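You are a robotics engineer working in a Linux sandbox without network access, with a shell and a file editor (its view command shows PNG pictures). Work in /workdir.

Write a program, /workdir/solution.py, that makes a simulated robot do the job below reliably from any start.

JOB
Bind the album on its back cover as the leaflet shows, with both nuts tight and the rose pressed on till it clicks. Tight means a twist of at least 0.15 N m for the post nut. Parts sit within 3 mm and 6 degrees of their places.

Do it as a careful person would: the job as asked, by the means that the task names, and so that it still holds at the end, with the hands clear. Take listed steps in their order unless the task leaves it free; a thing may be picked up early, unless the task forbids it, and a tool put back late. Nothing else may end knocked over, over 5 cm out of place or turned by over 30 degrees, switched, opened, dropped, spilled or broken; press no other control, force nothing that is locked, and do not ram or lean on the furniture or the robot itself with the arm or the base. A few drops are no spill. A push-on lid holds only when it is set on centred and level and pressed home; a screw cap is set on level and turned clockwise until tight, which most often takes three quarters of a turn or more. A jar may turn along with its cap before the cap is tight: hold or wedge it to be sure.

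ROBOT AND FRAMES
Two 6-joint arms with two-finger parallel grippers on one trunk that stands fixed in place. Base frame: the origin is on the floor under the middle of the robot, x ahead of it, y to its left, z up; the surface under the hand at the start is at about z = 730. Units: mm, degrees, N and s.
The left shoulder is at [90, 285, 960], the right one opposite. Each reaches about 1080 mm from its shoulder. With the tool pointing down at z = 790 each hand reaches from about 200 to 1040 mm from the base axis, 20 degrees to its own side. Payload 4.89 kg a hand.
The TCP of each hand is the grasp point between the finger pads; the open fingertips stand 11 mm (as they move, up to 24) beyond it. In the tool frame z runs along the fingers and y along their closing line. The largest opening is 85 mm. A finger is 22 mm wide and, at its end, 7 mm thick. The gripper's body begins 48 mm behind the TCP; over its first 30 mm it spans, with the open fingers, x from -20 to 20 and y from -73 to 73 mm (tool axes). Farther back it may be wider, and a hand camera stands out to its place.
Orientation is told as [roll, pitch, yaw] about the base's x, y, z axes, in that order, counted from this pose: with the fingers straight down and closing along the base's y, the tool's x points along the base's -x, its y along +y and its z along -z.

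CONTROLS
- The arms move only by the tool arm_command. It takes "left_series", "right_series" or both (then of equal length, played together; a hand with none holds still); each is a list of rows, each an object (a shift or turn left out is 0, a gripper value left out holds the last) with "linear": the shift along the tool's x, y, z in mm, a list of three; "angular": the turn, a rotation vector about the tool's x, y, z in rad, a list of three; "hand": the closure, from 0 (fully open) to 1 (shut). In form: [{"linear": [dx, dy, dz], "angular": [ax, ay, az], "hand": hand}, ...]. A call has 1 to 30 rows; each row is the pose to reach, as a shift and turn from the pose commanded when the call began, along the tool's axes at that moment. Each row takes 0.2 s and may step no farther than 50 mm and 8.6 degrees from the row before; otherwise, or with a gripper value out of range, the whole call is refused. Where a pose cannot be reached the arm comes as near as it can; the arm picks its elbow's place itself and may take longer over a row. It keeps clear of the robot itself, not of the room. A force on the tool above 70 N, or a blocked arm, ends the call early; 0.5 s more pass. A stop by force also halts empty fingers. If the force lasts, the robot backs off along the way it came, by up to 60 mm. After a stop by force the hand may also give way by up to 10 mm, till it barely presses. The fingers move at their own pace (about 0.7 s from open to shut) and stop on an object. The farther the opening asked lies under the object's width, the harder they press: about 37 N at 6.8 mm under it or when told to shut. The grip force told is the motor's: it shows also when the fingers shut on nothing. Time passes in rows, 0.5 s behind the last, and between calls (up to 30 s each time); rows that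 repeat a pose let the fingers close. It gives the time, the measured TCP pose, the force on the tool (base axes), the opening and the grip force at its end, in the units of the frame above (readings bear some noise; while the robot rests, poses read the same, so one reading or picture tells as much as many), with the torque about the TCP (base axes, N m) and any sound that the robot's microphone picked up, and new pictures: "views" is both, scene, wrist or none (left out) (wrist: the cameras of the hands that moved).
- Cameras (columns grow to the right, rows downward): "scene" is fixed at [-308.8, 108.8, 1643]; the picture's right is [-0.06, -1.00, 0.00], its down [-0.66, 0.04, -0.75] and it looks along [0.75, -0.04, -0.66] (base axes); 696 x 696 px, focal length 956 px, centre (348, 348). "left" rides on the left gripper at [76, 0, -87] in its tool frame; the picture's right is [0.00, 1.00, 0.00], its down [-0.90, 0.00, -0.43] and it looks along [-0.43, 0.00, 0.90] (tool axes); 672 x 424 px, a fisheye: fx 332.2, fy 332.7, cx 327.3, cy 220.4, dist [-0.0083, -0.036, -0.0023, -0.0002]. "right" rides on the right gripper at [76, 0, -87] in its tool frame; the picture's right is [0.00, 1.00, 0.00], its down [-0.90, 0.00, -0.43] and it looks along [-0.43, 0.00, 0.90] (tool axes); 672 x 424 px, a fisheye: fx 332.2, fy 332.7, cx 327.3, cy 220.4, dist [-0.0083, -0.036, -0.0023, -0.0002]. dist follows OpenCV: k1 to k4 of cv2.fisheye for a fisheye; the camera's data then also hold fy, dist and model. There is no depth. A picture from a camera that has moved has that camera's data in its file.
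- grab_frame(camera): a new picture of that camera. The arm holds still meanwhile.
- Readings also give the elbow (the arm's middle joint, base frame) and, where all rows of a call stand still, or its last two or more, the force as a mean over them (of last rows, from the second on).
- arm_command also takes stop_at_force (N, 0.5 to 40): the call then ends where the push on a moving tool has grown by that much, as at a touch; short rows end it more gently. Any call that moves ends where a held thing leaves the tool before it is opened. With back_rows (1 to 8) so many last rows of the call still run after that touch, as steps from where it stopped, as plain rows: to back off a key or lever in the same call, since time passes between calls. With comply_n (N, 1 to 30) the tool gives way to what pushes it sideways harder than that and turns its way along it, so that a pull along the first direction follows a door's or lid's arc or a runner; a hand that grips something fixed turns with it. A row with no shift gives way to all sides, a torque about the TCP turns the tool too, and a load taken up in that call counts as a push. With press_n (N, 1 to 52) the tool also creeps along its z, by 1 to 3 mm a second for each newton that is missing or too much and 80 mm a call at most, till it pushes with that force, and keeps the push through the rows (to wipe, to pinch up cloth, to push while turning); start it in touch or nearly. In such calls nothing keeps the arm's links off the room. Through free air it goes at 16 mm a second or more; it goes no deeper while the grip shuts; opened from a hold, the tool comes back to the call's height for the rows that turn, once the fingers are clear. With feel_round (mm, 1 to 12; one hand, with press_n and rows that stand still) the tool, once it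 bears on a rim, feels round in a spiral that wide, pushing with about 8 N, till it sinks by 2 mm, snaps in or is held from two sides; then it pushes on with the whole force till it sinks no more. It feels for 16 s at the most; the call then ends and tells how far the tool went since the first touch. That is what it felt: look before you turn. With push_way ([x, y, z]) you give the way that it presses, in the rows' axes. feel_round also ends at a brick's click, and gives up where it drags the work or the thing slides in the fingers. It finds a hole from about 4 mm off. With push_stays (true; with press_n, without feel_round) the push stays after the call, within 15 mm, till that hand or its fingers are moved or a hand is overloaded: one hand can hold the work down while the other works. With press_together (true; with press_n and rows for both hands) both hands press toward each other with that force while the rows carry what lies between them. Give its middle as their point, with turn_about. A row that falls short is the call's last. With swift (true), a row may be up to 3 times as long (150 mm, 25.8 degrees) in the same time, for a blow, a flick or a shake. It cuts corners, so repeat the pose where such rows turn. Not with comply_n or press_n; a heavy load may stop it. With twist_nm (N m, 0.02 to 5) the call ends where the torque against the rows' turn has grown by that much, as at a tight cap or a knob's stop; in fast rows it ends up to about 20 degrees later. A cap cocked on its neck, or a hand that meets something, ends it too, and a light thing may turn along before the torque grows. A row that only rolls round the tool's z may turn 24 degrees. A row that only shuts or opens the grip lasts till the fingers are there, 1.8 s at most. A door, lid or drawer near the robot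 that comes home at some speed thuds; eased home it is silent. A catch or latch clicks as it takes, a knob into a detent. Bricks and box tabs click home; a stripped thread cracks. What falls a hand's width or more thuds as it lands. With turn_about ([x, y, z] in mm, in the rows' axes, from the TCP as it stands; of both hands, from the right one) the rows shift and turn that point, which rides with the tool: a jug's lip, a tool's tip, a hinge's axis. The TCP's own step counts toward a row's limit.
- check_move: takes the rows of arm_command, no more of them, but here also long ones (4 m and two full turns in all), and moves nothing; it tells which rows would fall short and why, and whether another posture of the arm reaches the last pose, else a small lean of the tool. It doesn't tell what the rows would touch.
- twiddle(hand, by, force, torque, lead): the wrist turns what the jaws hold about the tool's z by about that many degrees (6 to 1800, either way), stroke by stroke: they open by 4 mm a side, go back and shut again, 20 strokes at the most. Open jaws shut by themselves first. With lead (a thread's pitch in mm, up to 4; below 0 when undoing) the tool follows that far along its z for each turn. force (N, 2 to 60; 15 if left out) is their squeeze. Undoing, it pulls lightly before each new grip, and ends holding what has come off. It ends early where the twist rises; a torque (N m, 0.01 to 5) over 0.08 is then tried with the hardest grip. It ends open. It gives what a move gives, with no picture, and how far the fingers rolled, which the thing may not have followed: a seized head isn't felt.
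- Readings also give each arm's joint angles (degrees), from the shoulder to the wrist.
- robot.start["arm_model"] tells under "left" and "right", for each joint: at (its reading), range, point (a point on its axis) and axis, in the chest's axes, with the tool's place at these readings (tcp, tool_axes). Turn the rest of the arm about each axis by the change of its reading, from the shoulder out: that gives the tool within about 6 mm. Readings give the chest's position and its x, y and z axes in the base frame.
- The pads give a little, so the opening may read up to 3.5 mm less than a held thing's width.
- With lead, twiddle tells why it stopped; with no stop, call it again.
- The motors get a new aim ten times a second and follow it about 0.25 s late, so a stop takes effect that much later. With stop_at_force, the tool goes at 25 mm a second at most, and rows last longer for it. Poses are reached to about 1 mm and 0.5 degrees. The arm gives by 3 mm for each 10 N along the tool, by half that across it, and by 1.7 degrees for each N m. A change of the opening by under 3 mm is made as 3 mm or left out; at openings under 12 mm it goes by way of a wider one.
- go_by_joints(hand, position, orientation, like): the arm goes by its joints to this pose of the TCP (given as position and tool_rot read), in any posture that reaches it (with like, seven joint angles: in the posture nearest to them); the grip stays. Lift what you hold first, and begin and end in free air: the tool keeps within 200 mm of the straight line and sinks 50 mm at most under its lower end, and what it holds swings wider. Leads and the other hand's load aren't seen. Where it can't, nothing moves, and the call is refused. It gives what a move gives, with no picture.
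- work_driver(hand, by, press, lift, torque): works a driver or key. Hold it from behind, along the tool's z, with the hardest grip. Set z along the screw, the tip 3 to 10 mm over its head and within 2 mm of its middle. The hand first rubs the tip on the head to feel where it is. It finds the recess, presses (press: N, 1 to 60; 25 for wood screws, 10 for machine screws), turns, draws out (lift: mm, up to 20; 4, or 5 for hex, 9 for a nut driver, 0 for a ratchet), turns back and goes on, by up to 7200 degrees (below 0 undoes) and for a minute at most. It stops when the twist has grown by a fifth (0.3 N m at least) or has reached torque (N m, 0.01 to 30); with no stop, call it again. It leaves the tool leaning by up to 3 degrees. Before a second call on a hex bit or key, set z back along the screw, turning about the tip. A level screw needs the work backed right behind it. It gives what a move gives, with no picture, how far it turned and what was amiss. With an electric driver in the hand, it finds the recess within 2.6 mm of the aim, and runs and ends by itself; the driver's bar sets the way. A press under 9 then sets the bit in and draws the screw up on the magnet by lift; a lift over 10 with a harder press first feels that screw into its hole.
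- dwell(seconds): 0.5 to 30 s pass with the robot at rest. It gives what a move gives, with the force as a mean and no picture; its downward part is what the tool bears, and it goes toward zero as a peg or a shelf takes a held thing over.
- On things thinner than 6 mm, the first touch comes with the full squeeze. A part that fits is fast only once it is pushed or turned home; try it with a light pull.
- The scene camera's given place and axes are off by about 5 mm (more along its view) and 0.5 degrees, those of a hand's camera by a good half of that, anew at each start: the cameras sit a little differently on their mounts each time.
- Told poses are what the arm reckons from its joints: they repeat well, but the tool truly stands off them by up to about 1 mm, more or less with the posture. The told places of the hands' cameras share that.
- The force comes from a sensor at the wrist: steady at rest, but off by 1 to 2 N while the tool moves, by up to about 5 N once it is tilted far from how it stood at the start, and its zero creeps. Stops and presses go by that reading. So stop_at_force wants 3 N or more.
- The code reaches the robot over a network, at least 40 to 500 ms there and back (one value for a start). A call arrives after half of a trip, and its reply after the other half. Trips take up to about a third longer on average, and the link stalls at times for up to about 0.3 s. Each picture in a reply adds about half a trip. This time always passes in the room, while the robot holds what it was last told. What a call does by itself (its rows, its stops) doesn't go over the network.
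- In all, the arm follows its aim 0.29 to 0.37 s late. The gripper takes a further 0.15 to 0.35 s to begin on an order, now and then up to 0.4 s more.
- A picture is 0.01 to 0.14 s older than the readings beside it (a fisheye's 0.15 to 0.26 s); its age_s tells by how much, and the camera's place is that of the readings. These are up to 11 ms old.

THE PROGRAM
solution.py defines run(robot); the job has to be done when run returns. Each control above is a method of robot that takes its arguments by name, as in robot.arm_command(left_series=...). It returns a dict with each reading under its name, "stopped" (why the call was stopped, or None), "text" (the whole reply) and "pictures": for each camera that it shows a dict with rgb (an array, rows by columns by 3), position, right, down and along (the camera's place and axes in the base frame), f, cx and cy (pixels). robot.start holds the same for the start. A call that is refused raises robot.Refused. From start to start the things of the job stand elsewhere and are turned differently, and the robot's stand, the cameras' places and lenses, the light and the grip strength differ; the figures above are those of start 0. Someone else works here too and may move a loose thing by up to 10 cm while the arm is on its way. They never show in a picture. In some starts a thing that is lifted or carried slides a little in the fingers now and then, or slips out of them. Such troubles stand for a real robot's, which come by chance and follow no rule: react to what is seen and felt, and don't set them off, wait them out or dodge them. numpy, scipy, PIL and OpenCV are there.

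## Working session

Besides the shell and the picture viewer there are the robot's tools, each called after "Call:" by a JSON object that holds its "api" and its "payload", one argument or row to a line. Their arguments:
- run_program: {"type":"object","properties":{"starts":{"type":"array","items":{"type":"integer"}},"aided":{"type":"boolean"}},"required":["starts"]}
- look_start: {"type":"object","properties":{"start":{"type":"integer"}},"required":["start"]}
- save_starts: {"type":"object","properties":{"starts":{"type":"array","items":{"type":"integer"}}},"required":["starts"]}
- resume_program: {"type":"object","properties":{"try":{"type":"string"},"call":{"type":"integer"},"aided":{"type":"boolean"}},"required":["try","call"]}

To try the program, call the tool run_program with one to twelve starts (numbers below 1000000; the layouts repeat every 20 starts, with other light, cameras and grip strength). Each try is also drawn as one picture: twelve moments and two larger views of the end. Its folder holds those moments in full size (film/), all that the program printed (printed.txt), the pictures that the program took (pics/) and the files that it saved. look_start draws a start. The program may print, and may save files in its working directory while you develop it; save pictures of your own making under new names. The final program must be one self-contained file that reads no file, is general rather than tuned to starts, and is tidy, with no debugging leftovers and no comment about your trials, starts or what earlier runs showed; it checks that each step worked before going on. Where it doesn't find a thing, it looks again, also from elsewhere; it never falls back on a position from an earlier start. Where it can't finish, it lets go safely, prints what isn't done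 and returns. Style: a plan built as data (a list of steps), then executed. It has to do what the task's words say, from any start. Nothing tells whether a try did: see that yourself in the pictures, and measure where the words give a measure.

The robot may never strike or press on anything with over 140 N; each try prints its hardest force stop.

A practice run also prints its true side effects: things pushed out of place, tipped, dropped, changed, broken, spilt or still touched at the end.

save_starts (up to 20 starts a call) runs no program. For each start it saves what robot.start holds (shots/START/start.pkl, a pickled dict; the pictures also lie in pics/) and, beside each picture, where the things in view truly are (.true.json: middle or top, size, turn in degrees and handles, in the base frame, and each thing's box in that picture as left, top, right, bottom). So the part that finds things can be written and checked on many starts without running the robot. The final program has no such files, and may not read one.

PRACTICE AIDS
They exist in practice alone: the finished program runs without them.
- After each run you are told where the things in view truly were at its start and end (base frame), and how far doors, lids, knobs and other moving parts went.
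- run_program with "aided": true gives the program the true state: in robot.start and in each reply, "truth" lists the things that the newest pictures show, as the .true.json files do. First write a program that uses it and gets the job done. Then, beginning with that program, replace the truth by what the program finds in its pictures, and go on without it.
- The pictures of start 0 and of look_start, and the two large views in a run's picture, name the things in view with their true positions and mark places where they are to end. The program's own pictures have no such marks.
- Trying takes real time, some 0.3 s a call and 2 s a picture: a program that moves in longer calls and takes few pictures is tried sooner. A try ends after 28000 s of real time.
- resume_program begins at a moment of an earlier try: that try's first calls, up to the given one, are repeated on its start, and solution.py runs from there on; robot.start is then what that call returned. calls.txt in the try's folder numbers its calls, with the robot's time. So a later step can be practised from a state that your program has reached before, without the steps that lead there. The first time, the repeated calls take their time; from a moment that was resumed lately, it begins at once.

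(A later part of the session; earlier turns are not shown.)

```bash
cd /workdir && cat src/c_vision.py src/d_arm.py
```

```text
# ---------------------------------------------------------------- seeing

WHITE = 242     # a pixel this bright in all colours is over-exposed


def told_pose(picture):
    axes = np.column_stack([picture["right"], picture["down"], picture["along"]])
    return frame(picture["position"], Rotation.from_matrix(axes).as_rotvec(degrees=True))


def finger_hulls(width):
    """Corner points, in the tool's frame, of convex bodies that enclose the fingers."""
    pad = width / 2
    tip = np.sqrt(57.2 ** 2 - (pad - 6) ** 2) - 33
    bodies = [[(12, pad - 0.5, pad + 9, tip + 1), (14, pad - 0.5, pad + 19, tip - 40)],
              [(20, pad - 2, pad + 32, tip - 36), (20, min(pad, 10), 73, -70)]]
    return [np.array([(x, side * y, z) for half, inner, outer, z in body
                      for x in (-half, half) for y in (inner, outer)])
            for body in bodies for side in (-1, 1)]


class View:
    """A picture, the pose of its camera and a mask of where it shows the room."""

    def __init__(self, picture, tool=None, mount=None, width=None):
        self.picture, self.tool = picture, tool
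        self.rgb = picture["rgb"].astype(np.float32)
        self.pose = told_pose(picture) if tool is None else tool @ mount
        self.clear = np.zeros(self.rgb.shape[:2], np.uint8)
        self.clear[3:-3, 3:-3] = 1
        if tool is not None:
            rows, columns = np.indices(self.clear.shape)
            self.clear[np.hypot(columns - picture["cx"], rows - picture["cy"]) > 0.96 * picture["f"]] = 0
            for hull in finger_hulls(width):
                corners = self.project(apply(tool, hull)).round().astype(np.int32)
                cv2.fillConvexPoly(self.clear, cv2.convexHull(corners), 0)

    def project(self, points, pose=None):
        pose, lens = self.pose if pose is None else pose, self.picture
        local = (points - pose[:3, 3]) @ pose[:3, :3]
        if lens.get("model") == "fisheye":
            radius = np.maximum(norm(local[..., :2], axis=-1), 1e-9)
            angle = np.arctan2(radius, local[..., 2])
            scale = angle * np.polyval([*lens["dist"][::-1], 1], np.minimum(angle, 1.2) ** 2) / radius
        else:
            scale = 1 / np.maximum(local[..., 2], 1)
        focal = lens["f"], lens.get("fy", lens["f"])
        return local[..., :2] * scale[..., None] * focal + (lens["cx"], lens["cy"])

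    def colours(self, pixels):
        return cv2.remap(self.rgb, pixels.astype(np.float32), None, cv2.INTER_CUBIC)

    def shows(self, pixels):
        spot = np.clip(pixels.round(), 0, np.array(self.clear.shape[::-1]) - 1).astype(int)
        return self.clear[spot[..., 1], spot[..., 0]] > 0


def slopes(views, plane, half, cell):
    """The colour gradient, as x + iy, on a grid in a plane; steep views count the most."""
    steps = [np.arange(-int(h / cell), int(h / cell) + 1) * cell for h in half]
    x, y = np.meshgrid(*steps)
    points = apply(plane, np.dstack([x, y, 0 * x]))
    total, weights = 0, 1e-9
    for view in views:
        pixels = view.project(points)
        image = cv2.GaussianBlur(view.colours(pixels), (0, 0), 0.7)
        steepness = np.maximum(unit(view.pose[:3, 3] - points) @ plane[:3, 2], 0)
        weight = (ndimage.binary_erosion(view.shows(pixels), iterations=2) * steepness ** 12)[..., None]
        total = total + weight * (np.gradient(image, axis=1) + 1j * np.gradient(image, axis=0))
        weights = weights + weight
    return total / weights


def search(shape, views, plane, reach, turns, count):
    """The poses in a plane, within reach of its origin, where an outline matches best."""
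    size = norm(shape.points[:, :2], axis=1).max()
    cell = 1 + size / 45
    gradient = slopes(views, plane, np.add(reach, size + 3 * cell), cell)
    rows, columns = gradient.shape[:2]
    padded = fft.next_fast_len(rows), fft.next_fast_len(columns)
    mixes, mix_of = np.unique(shape.mixes, axis=0, return_inverse=True)
    fields = np.moveaxis(gradient @ mixes.T, 2, 0)
    spectra = fft.fft2((-fields / (abs(fields) + 6)).astype(np.complex64), padded)
    best, best_turn = np.zeros((rows, columns)), np.zeros((rows, columns))
    for turn in np.arange(*turns, np.degrees(2 * cell / size)):
        turned = level((0, 0, 0), turn)
        spots = (apply(turned, shape.points) / cell).round().astype(int)
        stencil = np.zeros(spectra.shape, np.complex64)
        np.add.at(stencil, (mix_of.ravel(), spots[:, 1], spots[:, 0]),
                  apply(turned, shape.normals) @ (1, 1j, 0))
        score = fft.ifft2((spectra * fft.fft2(stencil).conj()).sum(0)).real[:rows, :columns]
        best_turn[score > best] = turn
        best = np.maximum(best, score)
    y, x = (np.indices(best.shape) - np.array([rows // 2, columns // 2])[:, None, None]) * cell
    best[(abs(x) > reach[0]) | (abs(y) > reach[1])] = 0
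    peaks = (best == ndimage.maximum_filter(best, 7)) & (best > 0.12 * len(shape.points))
    ranked = sorted(zip(-best[peaks], x[peaks], y[peaks], best_turn[peaks]))
    return [plane @ level((px, py, 0), turn) for _, px, py, turn in ranked[:count]]


Edges = namedtuple("Edges", "pixels normals weights brighter shown")


def find_edges(shape, view, pose, reach):
    """Looks across each sample of an outline for its edge, up to reach pixels away."""
    pixels = view.project(apply(pose, shape.points))
    along = unit(view.project(apply(pose, shape.points + 0.1 * np.cross(UP, shape.normals))) - pixels)
    outward = view.project(apply(pose, shape.points + 0.1 * shape.normals)) - pixels
    normals = unit(outward - along * (outward * along).sum(1, keepdims=True))
    offsets = np.arange(-reach - 1.5, reach + 1.6, 0.5)
    across = pixels[:, None] + normals[:, None] * offsets[:, None]
    colours = sum(view.colours(across + side * along[:, None]) for side in (-1, 0, 1)) / 3
    drops = (colours[:, :-4] + colours[:, 1:-3] - colours[:, 3:-1] - colours[:, 4:]) / 3
    fall = (drops * shape.mixes[:, None]).sum(2)
    before, here, after = fall[:, :-2], fall[:, 1:-1], fall[:, 2:]
    offsets = offsets[3:-3]
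    strength = here * (here >= before) * (here > after) * view.shows(across[:, 3:-3])
    best = np.arange(len(pixels)), np.argmax(strength * np.exp(-0.5 * (offsets / reach) ** 2), 1)
    bend = np.minimum((before - 2 * here + after)[best], -1e-6)
    offset = offsets[best[1]] + np.clip(0.25 * (before - after)[best] / bend, -0.5, 0.5)
    shown = view.shows(pixels) & ~(shape.faint & (colours.min((1, 2)) > WHITE))
    return Edges(pixels + normals * offset[:, None], normals,
                 shown * np.clip((strength[best] - 3) / 10, 0, 1),
                 np.tanh(drops[:, 1:-1][best].mean(1) / 20), shown)


def misfit(edges, pixels, glare):
    """How far, in pixels, the edges lie from the outline; glare widens what is bright."""
    return ((pixels - edges.pixels) * edges.normals).sum(1) + glare * edges.brighter


def adjust(residuals, values, slack, weights, tolerance):
    """Robust least squares; slack is the spread expected of each value."""
    for _ in range(4):
        errors = residuals(values)
        slope = np.array([(residuals(values + step) - errors) * 1e3
                          for step in 1e-3 * np.eye(len(values))])
        trusted = slope * 5 * weights / (1 + (errors / tolerance) ** 2) ** 2
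        values = values - np.linalg.solve(trusted @ slope.T + np.diag(slack ** -2.0),
                                          trusted @ errors + values / slack ** 2)
    return values


Sighting = namedtuple("Sighting", "pose support")


def support_of(shape, edges, errors):
    """The share of an outline that the pictures bear out; a missing side counts heavily."""
    shown = np.array([e.shown for e in edges])
    borne = (np.array([e.weights for e in edges]) > 0.1) & (abs(errors).reshape(shown.shape) < 1.1)
    if shown.any(0).mean() < 0.4:
        return 0.0
    seen, hits = (np.bincount(shape.groups, mask.sum(0)) for mask in (shown, borne))
    return min(hits.sum() / seen.sum(), 0.45 + min(hits[seen > 15] / seen[seen > 15], default=1))


def fit(shape, views, guess, lift, lean, reaches=(8, 4, 2, 2)):
    """Fits an outline's pose to the pictures; its height and tilt may be off by lift and lean."""
    values = np.zeros(7)
    for reach in reaches:
        edges = [find_edges(shape, view, guess @ frame(values[:3], values[3:6]), reach)
                 for view in views]

        def residuals(v):
            points = apply(guess @ frame(v[:3], v[3:6]), shape.points)
            return np.concatenate([misfit(e, view.project(points), v[6])
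                                   for e, view in zip(edges, views)])

        weights = np.concatenate([e.weights for e in edges]) * (2 / reach) ** 2
        values = adjust(residuals, values, np.array([9, 9, lift, lean, lean, 5, 0.1]), weights, reach / 2)
    return Sighting(guess @ frame(values[:3], values[3:6]), support_of(shape, edges, residuals(values)))


def sheet_at(pose, views):
    """The name of the sheet that has the colour seen at this pose; None if it is all white."""
    paper = [(x, y, 0) for x in range(-37, 14, 2) for y in range(-44, 45, 2) if np.hypot(x - 2, y) > 15]
    spine = [(x, y, 0) for x in (-50, -47) for y in range(-42, 43, 6)]
    shades = []
    for view in views:
        spots, eye = np.array(paper), apply(inv(pose), view.pose[:3, 3])
        spots = spots[norm((spots + (eye - spots) * 9 / eye[2])[:, :2] - (2, 0), axis=1) > 15]
        seen, cream = (view.colours(pixels[None])[0][view.shows(pixels)].clip(1)
                       for pixels in (view.project(apply(pose, spots)), view.project(apply(pose, spine))))
        if len(cream):
            shades += list(seen[seen.min(1) < WHITE] / np.median(cream, 0))
    if len(shades) < 8:
        return None
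    shade = np.median(shades / np.max(shades, 1, keepdims=True), 0)
    return min(SHADES, key=lambda name: norm((shade - SHADES[name]) * (1, 2, 1)))


def recognise(kind, views, plane, reach, count, turns=None, sure=0.75):
    """Sightings of a kind of part in or near a plane, the surest first."""
    found = []
    for guess in search(kind.outline, views, plane, reach, turns or (0, kind.repeat), count):
        points = apply(guess, kind.outline.points)
        near = sorted((v for v in views if v.shows(v.project(points)).mean() > 0.4),
                      key=lambda v: apart(v.pose, guess))[:2]
        if not near:
            continue
        lean = 1 if kind.small else 10
        best = max((fit(kind.outline, near, guess @ frame(turn=turn), 3, lean, (5, 3, 2, 2))
                    for turn in ((0, 0, 0),) + kind.guises), key=lambda sighting: sighting.support)
        name = sheet_at(best.pose, near) if kind.name in SHADES and best.support > sure else kind.name
        if best.support > sure and name in (kind.name, None):
            found.append(best if name else best._replace(support=sure))
    return sorted(found, key=lambda sighting: -sighting.support)


def calibrate(views, mount, album):
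    """Fits a hand camera's mount and the back cover's pose to views from several sides."""
    values = np.zeros(10)
    slack = np.array([3, 3, 3, 1, 1, 1, 10, 10, 5, 0.3])
    for reach in (12, 6, 3, 2):
        for view in views:
            view.pose = view.tool @ mount @ frame(values[:3], values[3:6])
        edges = [find_edges(BACK_COVER, view, album @ level((*values[6:8], 0), values[8]), reach)
                 for view in views]

        def residuals(v):
            points = apply(album @ level((*v[6:8], 0), v[8]), BACK_COVER.points)
            camera = mount @ frame(v[:3], v[3:6])
            return np.concatenate([misfit(e, view.project(points, view.tool @ camera), v[9])
                                   for e, view in zip(edges, views)])

        values = adjust(residuals, values, slack, np.concatenate([e.weights for e in edges]), reach / 2)
    if support_of(BACK_COVER, edges, residuals(values)) < 0.75:
        raise Trouble("the views of the back cover do not agree")
    return mount @ frame(values[:3], values[3:6]), album @ level((*values[6:8], 0), values[8])


# ---------------------------------------------------------------- the arms

OPENING = 85.0      # of the fully open gripper
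TIP = 24.0          # how far the nearly shut fingertips stand beyond the TCP
NEAREST = 330.0     # from an arm's base axis, where the hand stays well clear of the robot
GIVE = 0.3          # mm by which the arm gives to each newton along the tool
ROWS = 22           # a call's rows; together they turn less than half a turn


class Arm:
    """One arm: its reach, its moves and its hand camera."""

    def __init__(self, robot, side):
        self.robot, self.side, self.reply = robot, side, robot.start
        model = robot.start["arm_model"][side]
        point, axis = np.array(model["point"]), np.array(model["axis"])
        self.base = point[0] + robot.start["chest position"]
        self.offset = (point[5] - point[0]) @ axis[1]
        self.span = sum(norm(np.cross(point[b] - point[a], axis[1])) for a, b in ((1, 3), (3, 4)))
        self.knuckle = abs((point[6] - point[5]) @ axis[5])
        self.neck = abs((model["tcp"] - point[5]) @ axis[6])
        self.mount = inv(self.pose) @ told_pose(robot.start["pictures"][side])
        self.album = None   # the back cover's pose as this arm measures it
        self.heard = ""     # the sounds picked up during its moves

    def reading(self, name):
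        return np.array(self.reply[f"{self.side}_{name}"], float)

    @property
    def pose(self):
        turn = Rotation.from_euler("xyz", self.reading("tool_rot"), degrees=True)
        return frame(self.reading("position"), turn.as_rotvec(degrees=True)) @ FINGERS_DOWN

    def wrist(self, position, along):
        """How far the arm is stretched, and the tool's pose with the last joint at zero."""
        centre = position - self.neck * along - self.base
        heading = np.arctan2(centre[1], centre[0])
        heading -= np.arcsin(np.clip(self.offset / norm(centre[:2]), -1, 1))
        across = np.array([-np.sin(heading), np.cos(heading), 0])
        outward = unit(np.cross(along, across))
        pose = frame(position)
        pose[:3, :3] = np.column_stack([-outward, np.cross(outward, along), along])
        return norm(centre - self.offset * across - self.knuckle * outward), pose

    def posture(self, pose):
        """The reach to spare and the last joint's angle with the tool at this pose."""
        stretch, untwisted = self.wrist(pose[:3, 3], pose[:3, 2])
        return self.span - stretch, yaw_of(inv(untwisted) @ pose)

    def reaches(self, pose, spare=10):
        reach, twist = self.posture(pose)
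        return reach > spare and abs(twist) < 174 - spare / 2

    def radius(self, pose):
        return norm(pose[:2, 3] - self.base[:2])

    def within_reach(self, pose):
        """The pose, shifted toward or away from the arm's base until it is easy to reach."""
        outward = np.append(unit(pose[:2, 3] - self.base[:2]), 0)
        pose = frame(outward * max(0, NEAREST - self.radius(pose))) @ pose
        while self.posture(pose)[0] < 20:
            pose = frame(-5 * outward) @ pose
        return pose

    def way(self, start, goal, pace):
        """Poses from start to goal that skirt the arm's base and keep the wrist in range."""
        twists = self.posture(start)[1], self.posture(goal)[1]
        nearest = min(NEAREST, self.radius(start), self.radius(goal))

        def between(share):
            mix = (1 - share) * start + share * goal
            out = mix[:2, 3] - self.base[:2]
            mix[:2, 3] += unit(out) * max(0, nearest - norm(out))
            twist = (1 - share) * twists[0] + share * twists[1]
            return self.wrist(mix[:3, 3], unit(mix[:3, 2]))[1] @ frame(turn=(0, 0, twist))

        count = 1
        while True:
            poses = [between(k / count) for k in range(count + 1)]
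            steps = [inv(a) @ b for a, b in zip(poses, poses[1:])]
            excess = max(max(norm(s[:3, 3]) / pace, norm(turn_of(s)) / 7.5) for s in steps)
            if excess <= 1:
                return poses[1:]
            count = int(count * excess) + 1

    def series(self, poses, **extra):
        rows, last = [], np.zeros(3)
        for step in inv(self.pose) @ np.array(poses):
            turn = turn_of(step)
            long_way = turn * (1 - 360 / max(norm(turn), 1e-9))
            last = turn if norm(turn - last) <= norm(long_way - last) else long_way
            rows.append({"linear": step[:3, 3].tolist(), "angular": np.radians(last).tolist(), **extra})
        return {f"{self.side}_series": rows}

    def command(self, poses, width, **options):
        extra = {} if width is None else {"hand": 1 - width / OPENING}
        self.reply = self.robot.arm_command(**self.series(poses, **extra), **options)
        self.heard += str(self.reply.get("heard", ""))

    def route(self, goals, pace):
        legs = zip((self.pose,) + goals, goals)
        return [pose for start, goal in legs for pose in self.way(start, goal, pace)]

    def can_go(self, *goals):
        """Whether the robot itself finds the way through these poses free."""
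        poses = self.route(goals, 45)
        poses = poses[::-(1 + len(poses) // 30)][::-1]
        return "fall short" not in self.robot.check_move(**self.series(poses))["text"]

    def move(self, *goals, pace=45, width=None, **options):
        """Moves through the poses, by pace mm a row; tells why it was stopped, if it was."""
        poses = self.route(goals, pace)
        for first in range(0, len(poses), ROWS):
            self.command(poses[first:first + ROWS], width, **options)
            if self.reply["stopped"]:
                break
        return self.reply["stopped"]

    def go(self, *goals, **options):
        """A move that has to arrive."""
        stopped = self.move(*goals, **options)
        if stopped or norm(self.pose[:3, 3] - goals[-1][:3, 3]) > 5:
            raise Trouble(stopped or f"the {self.side} hand fell short")

    def stay(self, rows=1, width=None, **options):
        self.command([self.pose] * rows, width, **options)

    def ease(self):
        """Takes back the push that a press has left on the tool."""
        self.move(raised(self.pose, max(0, self.reading("wrist_force")[2]) * GIVE))

    def look(self):
        self.stay(views="wrist")
        return View(self.reply["pictures"][self.side], self.pose, self.mount, self.reading("width"))
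```

```bash
cd /workdir && sed -n 1,420p src/e_job.py
```

```text
# ---------------------------------------------------------------- the job

@dataclass(eq=False)
class Part:
    kind: Kind
    pose: np.ndarray


# hold is the part's pose in the tool's frame; direct tells whether it can go straight to its seat.
Grasp = namedtuple("Grasp", "arm hold width direct")

ALBUM_HALF = (77, 57)   # with its corner holders
ROOM = 9.0              # by how much the fingers open wider than what they take
LEANS = (0, 8, -8, 16, -16, 24, 32, 40)
ATTEMPTS = 6


def gap(points, pose, half):
    """The distance, seen from above, from each point to a box; negative inside it."""
    out = abs(apply(inv(level(pose[:3, 3], yaw_of(pose))), points)[..., :2]) - half
    return norm(np.maximum(out, 0), axis=-1) + np.minimum(out.max(-1), 0)


def fingertips(tool, width):
    return apply(tool, [(x, side * (width / 2 + y), TIP)
                        for x in (-11, 0, 11) for y in (0, 8) for side in (-1, 1)])


def is_gripping(grasp):
    return abs(grasp.arm.reading("width") - grasp.width + 1.5) < 5


def seats_for(kind, seat):
    """The poses in which a part sits rightly on its seat."""
    return [seat @ level((0, 0, 0), turn) for turn in range(0, 360, max(kind.repeat, 15))]


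class Job:
    def __init__(self, robot):
        self.robot = robot
        self.arms = [Arm(robot, side) for side in ("right", "left")]
        self.arm = None     # the arm at work; the other one is parked
        self.album = None   # the back cover's pose
        self.stack = 1.0    # the height at which the next part comes to lie
        self.loose = []     # the parts that lie about
        self.wanted = [KINDS[step.part] for step in PLAN if step.part]
        self.held = None    # the part in the hand and its grasp
        self.grasp = None
        self.lost = None    # a part that has left the hand, at the pose where it did so
        self.nutted = []    # the spots of the posts that have their nut

    # ------------------------------------------------------------ getting about

    def aloft(self, tool):
        """The tool's pose, raised until the fingers and their load clear the posts."""
        lowest = fingertips(tool, 30)[:, 2].min() - (5 if self.held else 0)
        return raised(tool, max(0, self.album[2, 3] + POST_HEIGHT + 10 - lowest))

    def travel(self, goal, **options):
        self.arm.go(self.aloft(self.arm.pose), self.aloft(goal), goal, **options)

    def park(self, arm):
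        high = arm.within_reach(level(arm.base * (1, 1.1, 0) + (400, 0, MAT_TOP + 260), 0) @ FINGERS_DOWN)
        if apart(arm.pose, high) > 5:
            arm.go(raised(arm.pose, max(0, MAT_TOP + 120 - arm.pose[2, 3])), high)

    def use(self, arm):
        """Makes this the arm at work, with the other one out of its way."""
        if arm is not self.arm:
            for other in self.arms:
                if other is not arm:
                    self.park(other)
            self.arm = arm
        if arm.album is None:
            self.measure_album()
        self.album = arm.album

    def look_from(self, x, y, height, turn=0):
        """A picture with the hand over this spot of the album's frame, or as near as it gets."""
        for extra in (0, 30, -30):
            pose = self.arm.within_reach(self.album @ level((x, y, height), turn + extra) @ FINGERS_DOWN)
            if self.arm.reaches(pose):
                break
        self.travel(pose, width=OPENING)
        return self.arm.look()

    # ------------------------------------------------------------ finding things

    def overviews(self):
        """Pictures of the table: those at hand first, then new ones from elsewhere."""
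        pictures = self.robot.start["pictures"]
        yield View(pictures["scene"])
        for arm in self.arms:
            yield View(pictures[arm.side])
        for arm in self.arms:
            self.park(arm)
        yield View(self.robot.grab_frame(camera="scene")["pictures"]["scene"])
        for arm in self.arms:
            yield arm.look()
            arm.go(frame((100, -0.8 * arm.base[1], 0)) @ arm.pose)
            yield arm.look()
            self.park(arm)

    def find_album(self):
        for view in self.overviews():
            for guess in search(HOLDERS, [view], frame((650, 0, MAT_TOP + 3)), (450, 900), (0, 180), 6):
                holders = fit(HOLDERS, [view], guess, 1, 0.1, (4, 3, 2))
                covers = [fit(BACK_COVER, [view], holders.pose @ level((0, 0, 0), turn), 1, 0.1, (3, 2))
                          for turn in (0, 180)]
                cover = max(covers, key=lambda sighting: sighting.support)
                if (holders.support > 0.6 and cover.support > 0.8
                        and sheet_at(cover.pose, [view]) == "back cover"):
                    return level(cover.pose[:3, 3], yaw_of(cover.pose))
        raise Trouble("the back cover is nowhere to be seen")

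    def feel_height(self, spot, lowest):
        """Lowers the shut fingers from over the posts onto a spot; tells the height they meet."""
        arm = self.arm
        goal = self.album @ level((*spot, lowest + TIP), 0) @ FINGERS_DOWN
        self.travel(self.aloft(goal), width=4)
        touched = arm.move(goal, pace=4, stop_at_force=5)
        height = arm.pose[2, 3] - TIP - self.album[2, 3]
        arm.go(self.aloft(goal))
        if not touched:
            raise Trouble("the fingers met nothing on the album")
        return height

    def measure_album(self):
        """Has the arm at work measure the back cover, and its own camera against it."""
        arm = self.arm
        view = self.look_from(0, 0, 160)
        guesses = search(BACK_COVER, [view], self.album, (45, 45), (-12, 13), 3)
        best = max((fit(BACK_COVER, [view], guess, 1, 0.1) for guess in guesses),
                   key=lambda sighting: sighting.support, default=Sighting(None, 0))
        if best.support < 0.6:
            raise Trouble("the back cover is not under the hand")
        self.album = level(best.pose[:3, 3], yaw_of(best.pose))
        self.album = raised(self.album, self.feel_height((5, 0), -12))
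        spots = ((0, -40, 96, 0), (0, 40, 96, 0), (*SPINE, 96, -90), (*SPINE, 96, 90), (0, 0, 96, 180))
        views = [view] + [self.look_from(*spot) for spot in spots]
        arm.mount, arm.album = calibrate(views, arm.mount, self.album)

    def is_new(self, kind, pose):
        """Whether a sighting is neither a known part, nor a piece of one, nor a part in place."""
        sheets = [part.pose for part in self.loose if part.kind.name in SHADES]
        if kind.name in SHADES:
            likenesses = sheets
        elif kind.outline is SPACER:
            likenesses = [part.pose for part in self.known(kind)]
            likenesses += [sheet @ frame((*SPINE, 0)) for sheet in sheets + [self.album]]
        else:
            likenesses = [part.pose for part in self.loose]
            likenesses += [self.album @ frame((*spot, 0)) for spot in self.nutted]
        return all(apart(pose, likeness) > 10 for likeness in likenesses)

    def lying(self, kind, spot, height=0.0):
        """The plane of a part that lies at a spot, so high over the mat."""
        return level((*spot[:2, 3], self.album[2, 3] - COVER_DEPTH + kind.depth + height), yaw_of(self.album))

    def note(self, kind, views, plane, reach):
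        """Adds the parts of a kind that lie in a plane to the known ones; tells the new ones."""
        new = []
        for sighting in recognise(kind, views, plane, reach, 2 * self.wanted.count(kind) + 8):
            if len(self.known(kind)) < self.wanted.count(kind) and self.is_new(kind, sighting.pose):
                new.append(Part(kind, sighting.pose))
                self.loose.append(new[-1])
        return new

    def look_for(self, part):
        """Looks around a part's last pose for it; it may lie or lean on other things."""
        kind, (x, y, _) = part.kind, (inv(self.album) @ part.pose)[:3, 3]
        views = [self.look_from(x + along, np.clip(y, -200, 100), 170) for along in (110, -40)]
        planes = [self.lying(kind, part.pose, height) for height in (0, 11, self.stack + 3, POST_HEIGHT + 3)]
        planes += [self.lying(kind, part.pose, height) @ level((0, 0, 0), way) @ frame(turn=(0, tilt, 0))
                   for height, tilt in ((15, 20), (40, 20), (35, 45)) for way in range(0, 360, 45)]
        for plane in planes:
            for found in self.note(kind, views, plane, (130, 130)):
                return found
        return None

    def known(self, kind):
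        return [part for part in self.loose if part.kind is kind]

    def survey(self, rows=(-30,), height=200):
        """Looks the whole mat over and notes where the loose parts are."""
        views = [self.look_from(x, y, height) for y in rows for x in (390, 220, 50, -120, -290)]
        self.loose = []
        for kind in KINDS.values():
            if kind in self.wanted:
                self.note(kind, views, self.lying(kind, self.album @ frame((*MAT[0], 0))), MAT[1] + 100)

    def get_ready(self, step):
        self.album = self.find_album()
        ends = [self.album @ frame((x, 0, 0)) for x in (-300, 0, 300)]
        for arm in sorted(self.arms, key=lambda arm: -max(map(arm.radius, ends))):
            if arm.posture(raised(self.album, TIP) @ FINGERS_DOWN)[0] > 40:
                self.use(arm)
        if self.arm is None:
            raise Trouble("the back cover is out of reach")
        self.survey()

    # ------------------------------------------------------------ taking things

    def crowding(self, points, but):
        """The least distance from each point to the album and to the other loose parts."""
        boxes = [(part.pose, part.kind.half) for part in self.loose if part is not but]
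        return np.min([gap(points, *box) for box in boxes + [(self.album, ALBUM_HALF)]], 0)

    def headroom(self, points):
        """The least height of some points over the mat or, beside it, over the table."""
        local = apply(inv(self.album), points)
        beside = gap(local, frame((*MAT[0], 0)), MAT[1]) > 1
        return (local[:, 2] + COVER_DEPTH + MAT_DEPTH * beside).min()

    def grasps(self, part, seat):
        """The ways to take a part that are within reach, each with its cost, the best first."""
        kind, options = part.kind, []
        arms = [arm for arm in self.arms if arm.album is not None]
        shifts, rolls = ((0, 20, -20, 36, -36), (0, 10, -10, 14, -14)) if kind.outline is SPACER else ([0], [0])
        for arm, turn, shift, roll, lean in product(arms, kind.widths, shifts, rolls, LEANS):
            hold = inv(level(np.add(kind.grip, (0, shift, 11 * abs(np.sin(np.radians(lean))))), turn)
                       @ FINGERS_DOWN @ frame(turn=(roll, 0, 0)) @ frame(turn=(0, lean, 0))
                       @ frame((0, 0, -TIP)))
            tool = part.pose @ inv(hold)
            if not (arm.reaches(tool) and arm.reaches(raised(tool, 80))):
                continue
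            direct = (turn in kind.fitting and lean == shift == roll == 0
                      and any(arm.reaches(pose @ inv(hold), 20) for pose in seats_for(kind, seat)))
            tips = fingertips(tool, kind.widths[turn] + ROOM)
            room = self.crowding(tips, part).min()
            camera_out = apply(inv(self.album) @ tool, (100, 0, -87))[1] - 180
            cost = (40 * (not direct) + abs(lean) + (lean < 0) * 6 + abs(shift) / 4
                    + 2 * abs(roll) + 6 * max(0, -self.headroom(tips))
                    + 25 * np.clip(3 - room, 0, 6) + max(0, camera_out) + 4 * (arm is not self.arm)
                    + max(0, 40 - arm.posture(tool)[0]) / 4 + abs(arm.posture(tool)[1]) / 100
                    + max(0, NEAREST - 30 - arm.radius(tool @ frame((0, 0, -150)))))
            if kind.name in SHADES:
                cost += min(abs(turn), 10)
            options.append((cost, Grasp(arm, hold, kind.widths[turn], direct)))
        return sorted(options, key=lambda option: option[0])

    def choose(self, kind, seat):
        """The part of this kind that is easiest to take, and how."""
        if not self.known(kind):
            self.survey()
        if not self.known(kind):
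            self.survey((-150, 70), 150)
        if not self.known(kind):
            raise Trouble(f"no loose {kind.name} is to be seen")
        options = [(cost, part, grasp) for part in self.known(kind)
                   for cost, grasp in self.grasps(part, seat)]
        for _, part, grasp in sorted(options, key=lambda option: option[0])[:80]:
            self.use(grasp.arm)
            tool = part.pose @ inv(grasp.hold)
            if self.arm.can_go(self.aloft(self.arm.pose), raised(tool, 80), raised(tool, -3)):
                return part, grasp
        raise Trouble(f"the {kind.name} is out of reach")

    def follow(self, part, views):
        """Updates a part's pose from close pictures; tells whether it is still where it was."""
        kind = part.kind
        found = recognise(kind, views, part.pose, (12, 12), 2, kind.turns(8))
        if not found:
            self.loose.remove(part)
            self.look_for(part)
            return False
        part.pose = found[0].pose
        if tilt_of(part.pose) < 2.5:
            part.pose = level(part.pose[:3, 3], yaw_of(part.pose))
            above_mat = part.pose[2, 3] - self.lying(kind, part.pose)[2, 3]
            if kind.small and -2.5 < above_mat < 4.5:
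                part.pose = fit(kind.outline, views[-1:], raised(part.pose, -above_mat), 0.02, 0.02).pose
        return True

    def take(self, part, grasp):
        """Picks a part up; tells whether it was there to be taken."""
        arm = self.arm

        def backed_off(distance):
            return part.pose @ inv(grasp.hold) @ frame((0, 0, -distance))

        self.travel(self.aloft(backed_off(70)), width=max(grasp.width + ROOM, 60))
        far = arm.look()
        if not self.follow(part, [far]):
            return False
        arm.go(backed_off(25), pace=20, width=grasp.width + ROOM)
        if not self.follow(part, [far, arm.look()]):
            return False
        arm.move(backed_off(0), pace=5, stop_at_force=6)
        short = arm.pose[2, 3] - backed_off(0)[2, 3]
        if short > 6.5:
            raise Trouble(f"the fingers met something over the {part.kind.name}")
        arm.stay(width=0)
        if not is_gripping(grasp):
            raise Trouble(f"the fingers missed the {part.kind.name}")
        self.loose.remove(part)
        self.held, self.grasp = part, Grasp(arm, inv(arm.pose) @ part.pose, grasp.width, grasp.direct and short < 3)
        arm.go(raised(arm.pose, 8), self.aloft(arm.pose), pace=20)
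        self.check_hold()
        return True

    def check_hold(self):
        """Sees how the held part sits in the fingers, where it may have slid or tipped."""
        kind, view = self.held.kind, self.arm.look()
        if not is_gripping(self.grasp):
            raise Trouble(f"the {kind.name} has left the hand")
        lift, lean = (0.1, 0.3) if kind.small else (3, 10)
        best = fit(kind.outline, [view], self.held_pose(), lift, lean)
        for tip in (0, 10, -10, 20, -20):
            if best.support > (0.6 if tip else 0.85):
                break
            plane = view.tool @ frame((0, 0, 20), (0, tip, 0)) @ frame((0, 0, -20)) @ self.grasp.hold
            for guess in search(kind.outline, [view], plane, (14, 14), kind.turns(20), 2):
                other = fit(kind.outline, [view], guess, lift, lean)
                best = other if other.support > best.support + 0.05 else best
        if best.support < 0.42:
            raise Trouble(f"the {kind.name} is not seen in the hand")
        self.grasp = self.grasp._replace(hold=inv(view.tool) @ best.pose)

    def carrying(self, pose):
        """The tool's pose that brings the held part to this pose."""
        return pose @ inv(self.grasp.hold)

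    def held_pose(self):
        return self.arm.pose @ self.grasp.hold

    def release(self):
        self.held = None
        self.arm.stay(width=self.grasp.width + ROOM)

    def withdraw(self):
        self.arm.go(self.aloft(self.arm.pose @ frame((0, 0, -15))), pace=20)

    def free_places(self, part):
        """Poses on the mat where the part would lie clear of everything, the nearest first."""
        kind, here = part.kind, inv(self.album) @ part.pose
        spans = [np.linspace(-half, half, int(half / 8) + 2) for half in np.maximum(kind.half, 28)]
        body = np.array([(x, y, 0) for x, y in product(*spans)])
        spots = np.array([(x, y, kind.depth - COVER_DEPTH) for x, y in product(
            *(np.arange(middle - half, middle + half, 15) for middle, half in zip(*MAT)))])
        places = []
        for turn in range(-180, 180, 20):
            yaw = yaw_of(here) + turn
            points = spots[:, None] + apply(level((0, 0, 0), yaw), body)
            on_mat = gap(points, frame((*MAT[0], 0)), MAT[1]).max(1) < 0
            room = self.crowding(apply(self.album, points), part).min(1)
            places += [(norm(spot - here[:3, 3]) + abs(turn) / 2, self.album @ level(spot, yaw))
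                       for spot in spots[on_mat & (room > 8)]]
        return [pose for _, pose in sorted(places, key=lambda place: place[0])]

    def set_down(self):
        """Lays the held part on a free spot where the arm can take it from straight above."""
        arm, kind = self.arm, self.held.kind
        for place in self.free_places(self.held):
            tool = self.carrying(place)
            again = [place @ level(np.add(kind.grip, TIP * UP), turn) @ FINGERS_DOWN
                     for turn in kind.fitting[:2] if turn in kind.widths]
            if (arm.radius(place) > NEAREST and arm.reaches(tool) and arm.reaches(self.aloft(tool))
                    and any(arm.reaches(pose, 35) for pose in again)
                    and arm.can_go(self.aloft(arm.pose), self.aloft(tool), tool)):
                self.travel(raised(tool, 12), pace=25)
                arm.move(raised(tool, -0.5), pace=3, stop_at_force=5)
                self.loose.append(Part(kind, self.held_pose()))
                self.release()
                return self.withdraw()
        raise Trouble(f"there is no room to set the {kind.name} down")

    def fetch(self, kind, seat):
        """Gets a part into the hand, held so that it can be put on its seat (album's frame)."""
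        if self.lost:
            part, self.lost = self.lost, None
            self.look_for(part)
        for _ in range(8):
            if self.take(*self.choose(kind, self.album @ seat)):
                if self.grasp.direct and tilt_of(FINGERS_DOWN @ self.grasp.hold) < 6:
                    return
                self.set_down()
        raise Trouble(f"the {kind.name} could not be taken")

    # ------------------------------------------------------------ the steps

    def bring(self, step, height):
        """Carries a step's part to a pose so high over its seat; tells the seat."""
        kind = KINDS[step.part]
        place = frame((*step.spot, self.stack + kind.depth))
        self.fetch(kind, place)
        seat = min(seats_for(kind, self.album @ place),
                   key=lambda pose: abs(self.arm.posture(self.carrying(pose))[1]))
        self.travel(self.carrying(raised(seat, height)), pace=30)
        return seat

    def line_up(self, goal):
        """Brings the held part down onto a pose in short hops, until it is exactly over it."""
        self.check_hold()
        marks = self.held.kind.outline.points
        for _ in range(4):
            self.arm.go(self.carrying(raised(goal, 4)), self.carrying(goal), pace=2.5)
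            if norm((apply(self.held_pose(), marks) - apply(goal, marks))[:, :2], axis=1).mean() < 0.35:
                return

    def enter(self, entry, depth, is_in):
        """Sets the held part over the top of its posts or stud, feeling for it if need be."""
        arm = self.arm
        for _ in range(4):
            self.line_up(raised(entry, 2))
            arm.move(self.carrying(raised(entry, -depth)), pace=2, stop_at_force=5)
            self.check_hold()
            if self.held.kind.small and not is_in():
                arm.stay(rows=3, press_n=8, feel_round=3)
                arm.ease()
                self.check_hold()
            if is_in():
                return
            arm.go(raised(arm.pose, 12), pace=6)
        raise Trouble(f"the {self.held.kind.name} does not go on")

    def holes(self, kind, pose):
        """Where the holes of a sheet or spacer are, measured from the tops of their posts."""
        own = POSTS if kind.name in SHADES else POSTS * (0, 1, 0)
```

```bash
cd /workdir && sed -n 420,600p src/e_job.py; cat dev/trace.py; cat build.sh; cat lg.py; cat mkstate.py; cat dev/go_on.py
```

```text
        own = POSTS if kind.name in SHADES else POSTS * (0, 1, 0)
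        holes = apply(inv(self.album) @ pose, own - kind.depth * UP)
        return holes[np.argsort(-holes[:, 1])] - POSTS - POST_HEIGHT * UP

    def is_threaded(self):
        holes = self.holes(self.held.kind, self.held_pose())
        return holes[:, 2].max() < -5 and norm(holes[:, :2], axis=1).max() < 3

    def slide_down(self, seat):
        """Lowers the held part along the posts, centring it anew wherever it rubs."""
        for _ in range(6):
            self.arm.move(self.carrying(raised(seat, -1)), pace=4, stop_at_force=7)
            self.check_hold()
            left = self.held_pose()[2, 3] - seat[2, 3]
            if left < 1.5 and self.is_threaded():
                return
            self.arm.move(self.carrying(raised(seat, left + 3)))
        raise Trouble(f"the {self.held.kind.name} sticks on the posts")

    def fell_into_place(self, step):
        """Finds a lost sheet or spacer; if it dropped over the posts, pushes it home."""
        part, self.lost = self.lost, None
        kind, found = part.kind, self.look_for(part)
        if norm(self.holes(kind, (found or part).pose)[:, :2], axis=1).max() > (3 if found else 15):
            return False
        if found:
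            self.loose.remove(found)
        seat = self.album @ frame((*step.spot, self.stack + kind.depth))
        left = self.feel_height(SPINE, self.stack - 8) - self.stack - kind.depth
        if kind.outline is SPACER:
            if left > 3:
                self.loose.append(Part(kind, raised(seat, left)))
            return abs(left) <= 3
        view = self.look_from(0, 0, self.stack + 130)
        if left < 3 and recognise(kind, [view], seat, (3, 3), 1, kind.turns(3)):
            return True
        self.look_for(part)
        return False

    def thread(self, step):
        """Puts a sheet or a spacer over both posts and down onto the stack."""
        kind = KINDS[step.part]
        if not (self.lost and self.fell_into_place(step)):
            seat = self.bring(step, POST_HEIGHT - self.stack + 7)
            self.enter(raised(seat, POST_HEIGHT - self.stack), 8, self.is_threaded)
            self.slide_down(seat)
            self.release()
        self.stack += kind.depth + 0.15

    def set_nut(self, step):
        """Sets a nut over the plain tip of its post, where the thread begins."""
        seat = self.bring(step, POST_HEIGHT - self.stack + 7)
        entry = raised(seat, POST_HEIGHT - self.stack)
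        self.enter(entry, 8, lambda: self.held_pose()[2, 3] < entry[2, 3] - 2.5)
        self.release()
        self.nutted.append(step.spot)

    def nut_height(self, seat):
        """How high a nut is seen to sit on its post, over its seat."""
        view = self.arm.look()
        best = max((fit(NUT, [view], raised(seat, height), 0.02, 0.02) for height in (0, 3, 6)),
                   key=lambda sighting: sighting.support)
        ray = best.pose[:3, 3] - view.pose[:3, 3]
        share = (seat[:2, 3] - view.pose[:2, 3]) @ ray[:2] / (ray[:2] @ ray[:2])
        middle = frame(view.pose[:3, 3] + share * ray)
        if best.support < 0.4 or apart(middle, seat) > 3:
            raise Trouble("the nut is not seen on its post")
        return middle[2, 3] - seat[2, 3]

    def tighten(self, step):
        """Runs a nut down its post until it bears on the cover with the full twist."""
        arm, kind = self.arm, KINDS["nut"]
        seat = self.album @ frame((*step.spot, self.stack + kind.depth))
        tool = arm.wrist(apply(seat, np.add(kind.grip, TIP * UP)), -UP)[1]
        self.travel(raised(tool, 25), width=kind.widths[0] + ROOM)
        for _ in range(8):
            arm.go(raised(tool, np.clip(self.nut_height(seat) - 1, 0, 7)), pace=8)
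            arm.reply = self.robot.twiddle(hand=arm.side, by=900, lead=PITCH, torque=TIGHT)
            stopped = arm.reply["stopped"]
            arm.go(raised(arm.pose, 20), raised(tool, 25), width=kind.widths[0] + ROOM)
            if stopped and "torque asked" in stopped and self.nut_height(seat) < 2.5:
                return
        raise Trouble("the nut does not come tight")

    def front_cover(self):
        """The pose of the front cover on the stack, where its holes give it some play."""
        seat = raised(self.album, self.stack)
        views = [self.look_from(x, 0, self.stack + 95) for x in (25, 80)]
        found = recognise(KINDS["front cover"], views, seat, (6, 6), 1, (-4, 5), sure=0.42)
        if not found:
            raise Trouble("the front cover is not seen on the stack")
        return found[0].pose

    def press_rose(self, step):
        """Sets the rose on its stud and presses, a little harder each time, until it clicks."""
        stud = apply(inv(self.album) @ self.front_cover(), (*step.spot, 0))
        seat = self.bring(step._replace(spot=stud[:2]), STUD_HEIGHT + 9)
        arm = self.arm
        arm.heard = ""

        def clicked():
            return "snap" in arm.heard or "click" in arm.heard

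        self.enter(raised(seat, STUD_HEIGHT), 6,
                   lambda: clicked() or norm(self.held_pose()[:3, 3] - seat[:3, 3]) < 3.5)
        for force in (10, 18, 27, 37, 48):
            if not clicked():
                arm.stay(rows=10, press_n=force)
                arm.ease()
        if not clicked():
            raise Trouble("the rose does not click")
        self.release()

    # ------------------------------------------------------------ working through the plan

    def free_hand(self):
        """Leaves the hand at work empty and clear of the table."""
        arm = self.arm
        if self.held and is_gripping(self.grasp):
            self.set_down()
        elif self.held:
            self.lost, self.held = Part(self.held.kind, self.held_pose()), None
        if arm and arm.reading("grip_force") > 3:
            arm.stay(width=min(OPENING, arm.reading("width") + ROOM))
        if arm and self.aloft(arm.pose)[2, 3] > arm.pose[2, 3] + 2:
            self.withdraw()

    def stand_back(self, step):
        for arm in self.arms:
            self.park(arm)

    def carry_out(self, step):
        """Does a step, trying anew after each mishap; tells whether it is done."""
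        for _ in range(ATTEMPTS):
            try:
                self.free_hand()
                step.action(self, step)
            except (Trouble, self.robot.Refused) as trouble:
                print(f"{step.name}: {trouble}")
                continue
            if step.part:
                self.wanted.remove(KINDS[step.part])
            return True
        return False


Step = namedtuple("Step", "name action spot part", defaults=(None, None))

PLAN = [
    Step("find the kit", Job.get_ready),
    Step("put on the green page", Job.thread, (0, 0), "green page"),
    Step("put on the first spacer", Job.thread, SPINE, "spacer"),
    Step("put on the yellow page", Job.thread, (0, 0), "yellow page"),
    Step("put on the second spacer", Job.thread, SPINE, "spacer"),
    Step("put on the pink page", Job.thread, (0, 0), "pink page"),
    Step("put on the third spacer", Job.thread, SPINE, "spacer"),
    Step("put on the blue page", Job.thread, (0, 0), "blue page"),
    Step("put on the fourth spacer", Job.thread, SPINE, "spacer"),
    Step("put on the front cover", Job.thread, (0, 0), "front cover"),
    Step("set on the first nut", Job.set_nut, POSTS[0, :2], "nut"),
    Step("tighten the first nut", Job.tighten, POSTS[0, :2]),
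    Step("set on the second nut", Job.set_nut, POSTS[1, :2], "nut"),
    Step("tighten the second nut", Job.tighten, POSTS[1, :2]),
    Step("press on the rose", Job.press_rose, (46, 26), "rose"),
]
LEAVE = Step("take the hands away", Job.stand_back)


def run(robot):
    job = Job(robot)
    for index, step in enumerate(PLAN):
        if not job.carry_out(step):
            print("Not done:", "; ".join(left.name for left in PLAN[index:]))
            break
    else:
        print("The album is bound.")
    if not job.carry_out(LEAVE):
        print("Not done:", LEAVE.name)

# ======== development tracing (not part of the final program)
import pickle, time as _time
np.set_printoptions(precision=2, suppress=True, linewidth=200)
_LOG=[]; _T=[]; _N=[0]; _JOB=[]
def tr(*a): _T.append('[%d] '%_N[0]+' '.join(str(x) for x in a))
def ps(T): return '(%.2f %.2f %.2f|%.1f %.1f %.1f)'%(*T[:3,3],*Rotation.from_matrix(T[:3,:3]).as_euler('xyz',degrees=True))
class _Spy:
    def __init__(s,r): s._r=r; s.start=r.start; s.Refused=r.Refused
    def __getattr__(s,n):
        f=getattr(s._r,n)
        def g(**k):
            _N[0]+=1; r=f(**k)
            if n in('twiddle',) or r.get('stopped') or 'press_n' in k or 'twist_nm' in k or 'sound' in r['text'] or 'heard' in r['text']:
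                h=k.get('hand') or ('left' if 'left_series' in k else 'right')
                tr('  >',n,{a:b for a,b in k.items() if 'series' not in a},r.get(h+'_position'),r.get(h+'_wrist_force'),r.get(h+'_torque'),r.get(h+'_width'),[l.replace("the force on the tool changed by as much as was asked; the commanded pose now lies on the row's line, as far along as the tool got",'touch') for l in r['text'].split('\n') if not l.startswith(('left_','right_','chest','clock')) and 'joints allow' not in l])
            return r
        return g
def _wrap(cls,name,after):
    f=getattr(cls,name)
    def g(self,*a,**k):
        r=f(self,*a,**k); after(self,r,*a); return r
    setattr(cls,name,g)
def _look(s,v):
    j=_JOB[0]
    _LOG.append(dict(n=_N[0],side=s.side,pic={**v.picture,'rgb':cv2.imencode('.png',v.picture['rgb'])[1]},tool=v.tool,mount=s.mount,width=s.reading('width'),album=j.album,held=j.held and j.held.kind.name,hold=j.grasp and j.grasp.hold,stack=j.stack))
_wrap(Arm,'look',_look)
_wrap(Job,'__init__',lambda s,r,*a:_JOB.append(s))
_wrap(Job,'measure_album',lambda s,r:tr('cal',s.arm.side,ps(s.arm.album),ps(s.arm.mount)))
_wrap(Job,'survey',lambda s,r,*a:tr('survey',*[p.kind.name[:3]+ps(p.pose) for p in s.loose]))
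_wrap(Job,'choose',lambda s,r,*a:tr('CHOOSE',r[0].kind.name,r[1].arm.side,'direct' if r[1].direct else 'relay',ps(FINGERS_DOWN@r[1].hold)))
_S=[]
_fit=fit
def fit(*a,**k):
    r=_fit(*a,**k); _S.append(r.support); return r
def _sup():
    m=max(_S[-8:],default=0); _S.clear(); return 's%.2f'%m
_wrap(Job,'follow',lambda s,r,p,v:tr('  follow',r,ps(p.pose),_sup()))
_wrap(Job,'check_hold',lambda s,r:tr('  hold',ps(FINGERS_DOWN@s.grasp.hold),_sup(),'w',s.arm.reading('width'),'F',s.arm.reading('wrist_force'),'at',ps(inv(s.album)@s.held_pose())))
_wrap(Job,'line_up',lambda s,r,g:tr('  lined',ps(inv(g)@s.held_pose())))
_wrap(Job,'feel_height',lambda s,r,*a:tr('  felt',a,'%.2f'%r))
_STATE={}
def _done(s,r,p):
    tr('DONE' if r else 'FAILED',p.name,'t',s.arm and s.arm.reply['clock'])
    _STATE[_N[0]]=_state(s,p,1)
def _state(s,p,done):
    return dict(arm=s.arm.side,arms={a.side:(a.mount,a.album) for a in s.arms},album=s.album,stack=s.stack,loose=[(q.kind.name,q.pose) for q in s.loose],wanted=[k.name for k in s.wanted],nutted=list(s.nutted),
      next=[q.name for q in PLAN+[LEAVE]].index(p.name)+done,held=s.held and (s.held.kind.name,s.held.pose),lost=s.lost and (s.lost.kind.name,s.lost.pose),grasp=s.grasp and tuple(s.grasp)[1:])
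_CUR=[None]; _co=Job.carry_out
def _carry(s,p): _CUR[0]=p; return _co(s,p)
Job.carry_out=_carry
_wrap(Job,'carry_out',_done)
_wrap(Job,'front_cover',lambda s,r:tr('  cover',ps(inv(s.album)@r),_sup(),s.stack))
_wrap(Job,'nut_height',lambda s,r,*a:tr('  nut height %.2f'%r,_sup()))
_wrap(Job,'look_for',lambda s,r,p:tr('LOOKFOR',p.kind.name,ps(inv(s.album)@p.pose),'->',r and ps(inv(s.album)@r.pose)))
_print=print
def print(*a):
    if _JOB and _JOB[0].arm and _CUR[0] and _N[0] not in _STATE: _STATE[_N[0]]=_state(_JOB[0],_CUR[0],0)
    tr('PRINT',*a); _print('[%d]'%_N[0],*[str(x)[:150] for x in a])
def restore(job,st):
    for a in job.arms:
        m,al=st['arms'][a.side]; a.mount=np.array(m); a.album=None if al is None else np.array(al)
        if a.side==st['arm']: job.arm=a
    job.album=np.array(st['album']);job.stack=st['stack'];job.loose=[Part(KINDS[n],np.array(p)) for n,p in st['loose']];job.wanted=[KINDS[n] for n in st['wanted']]
    job.nutted=st.get('nutted',[])
    for k in('held','lost'):
        if st.get(k): setattr(job,k,Part(KINDS[st[k][0]],np.array(st[k][1])))
    if st.get('grasp'): job.grasp=Grasp(job.arm,np.array(st['grasp'][0]),*st['grasp'][1:])
_run=run
def run(robot):
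    t0=_time.process_time()
    try: globals().get('experiment',_run)(_Spy(robot))
    finally:
        tr('cpu',_time.process_time()-t0)
        open('trace.txt','w').write('\n'.join(_T)+'\n'); pickle.dump(dict(log=_LOG,state=_STATE),open('log.pkl','wb'))
#!/bin/sh
cd /workdir; cat src/a_head.py src/b_kit.py src/c_vision.py src/d_arm.py src/e_job.py > core.py; cat core.py "$@" > solution.py; python3 -c "import solution"
import pickle,cv2,numpy as np
from core import *
from tl import montage
np.set_printoptions(precision=2, suppress=True, linewidth=200)
def ps(T): return '(%.2f %.2f %.2f|%.1f %.1f %.1f)'%(*T[:3,3],*Rotation.from_matrix(T[:3,:3]).as_euler('xyz',degrees=True))
def load(run):
    d=pickle.load(open(f'/workdir/runs/{run}/log.pkl','rb'))
    for e in d['log']:
        e['pic']['rgb']=cv2.imdecode(e['pic']['rgb'],1); e['view']=View(e['pic'],e['tool'],e['mount'],e['width'])
    return d['log']
def draw(view,shape,pose,scale=2,crop=True):
    im=cv2.resize(view.picture['rgb'],None,fx=scale,fy=scale,interpolation=cv2.INTER_CUBIC)
    e=find_edges(shape,view,pose,2); px=view.project(apply(pose,shape.points)); err=misfit(e,px,0)
    for p,w,s,r in zip(px,e.weights,e.shown,err):
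        c=(0,0,255) if not s else (0,255,0) if w>0.1 and abs(r)<1.1 else (255,0,0)
        cv2.circle(im,tuple(((p+0.5)*scale-0.5).round().astype(int).tolist()),2,c,-1)
    if crop:
        lo=np.maximum(px.min(0)-25,0)*scale;hi=(px.max(0)+25)*scale
        im=im[int(lo[1]):int(hi[1]),int(lo[0]):int(hi[0])]
    return im
# usage: mkstate.py RUNDIR CALL LAYOUT -> dev/state.py
import pickle,sys,numpy as np
d=pickle.load(open(sys.argv[1]+'/log.pkl','rb')); n=int(sys.argv[2])
def L(x):
    if isinstance(x,np.ndarray): return x.tolist()
    if isinstance(x,np.generic): return x.item()
    if isinstance(x,dict): return {k:L(v) for k,v in x.items()}
    if isinstance(x,(list,tuple)): return [L(v) for v in x]
    return x
s=pickle.load(open(f'shots/{sys.argv[3]}/start.pkl','rb'))
pics={c:{k:L(v) for k,v in p.items() if k!='rgb'} for c,p in s['pictures'].items()}
open('dev/state.py','w').write(f'''
STATE={L(d['state'][n])!r}
def resumed(robot):
    st=dict(robot.start); st.setdefault('arm_model',{L(s['arm_model'])!r}); st['pictures']={pics!r}
    st.setdefault('chest position',{L(s['chest position'])!r})
    robot.start=st; _N[0]={n}
    job=Job(robot); restore(job,STATE); return job
''')
def experiment(robot):
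    job=resumed(robot)
    for step in PLAN[STATE.get('next',10):globals().get('UPTO',99)]+[LEAVE]:
        if not job.carry_out(step): break
```

```bash
cd /workdir && ls runs | tail -30; cat runs/015_start53/trace.txt | cut -c1-200 | head -60
```

```text
006_start4
007_start0
008_start0
009_start0
010_start0
011_start0
012_start0
013_start41
013_start42
013_start43
013_start44
013_start45
013_start46
013_start47
013_start48
013_start49
013_start50
014_start45
015_start51
015_start52
015_start53
015_start54
015_start55
015_start56
015_start57
015_start58
015_start59
015_start61
015_start63
015_start65
[5]   > arm_command {'stop_at_force': 5} [734.5, 54.9, 763.3] [0.3, 0.1, -0.4] [-0.01, 0.03, -0.02] 0.0 ['stopped in row 19 (left hand): touch']
[6]   felt ((5, 0), -12) 3.71
[17] PRINT find the kit: the views of the back cover do not agree
[22]   > arm_command {'stop_at_force': 5} [734.5, 54.7, 763.6] [0.0, -0.4, 0.5] [0.05, -0.01, -0.02] 0.0 ['stopped in row 19 (left hand): touch']
[23]   felt ((5, 0), -12) 3.56
[34] PRINT find the kit: the views of the back cover do not agree
[39]   > arm_command {'stop_at_force': 5} [734.6, 54.7, 763.4] [-1.0, 0.1, 0.2] [-0.03, -0.14, -0.02] 0.0 ['stopped in row 19 (left hand): touch']
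[40]   felt ((5, 0), -12) 3.74
[51] PRINT find the kit: the views of the back cover do not agree
[56]   > arm_command {'stop_at_force': 5} [735.3, 55.1, 763.5] [-0.5, -0.1, 0.2] [-0.03, -0.03, -0.01] 0.0 ['stopped in row 19 (left hand): touch']
[57]   felt ((5, 0), -12) 3.87
[68] PRINT find the kit: the views of the back cover do not agree
[73]   > arm_command {'stop_at_force': 5} [736.2, 55.4, 763.7] [-0.7, 0.2, 0.8] [0.0, -0.06, 0.01] 4.7 ['stopped in row 19 (left hand): touch']
[74]   felt ((5, 0), -12) 3.89
[85] PRINT find the kit: the views of the back cover do not agree
[90]   > arm_command {'stop_at_force': 5} [735.7, 55.0, 764.0] [-0.5, -0.2, 1.0] [-0.03, 0.01, -0.02] 2.0 ['stopped in row 19 (left hand): touch']
[91]   felt ((5, 0), -12) 4.57
[102] PRINT find the kit: the views of the back cover do not agree
[102] FAILED find the kit t 268.3
[102] PRINT Not done: find the kit; put on the green page; put on the first spacer; put on the yellow page; put on the second spacer; put on the pink page; put on the third spacer; put on the blue pag
[103] DONE take the hands away t 274.0
[103] cpu 3.547973153
```

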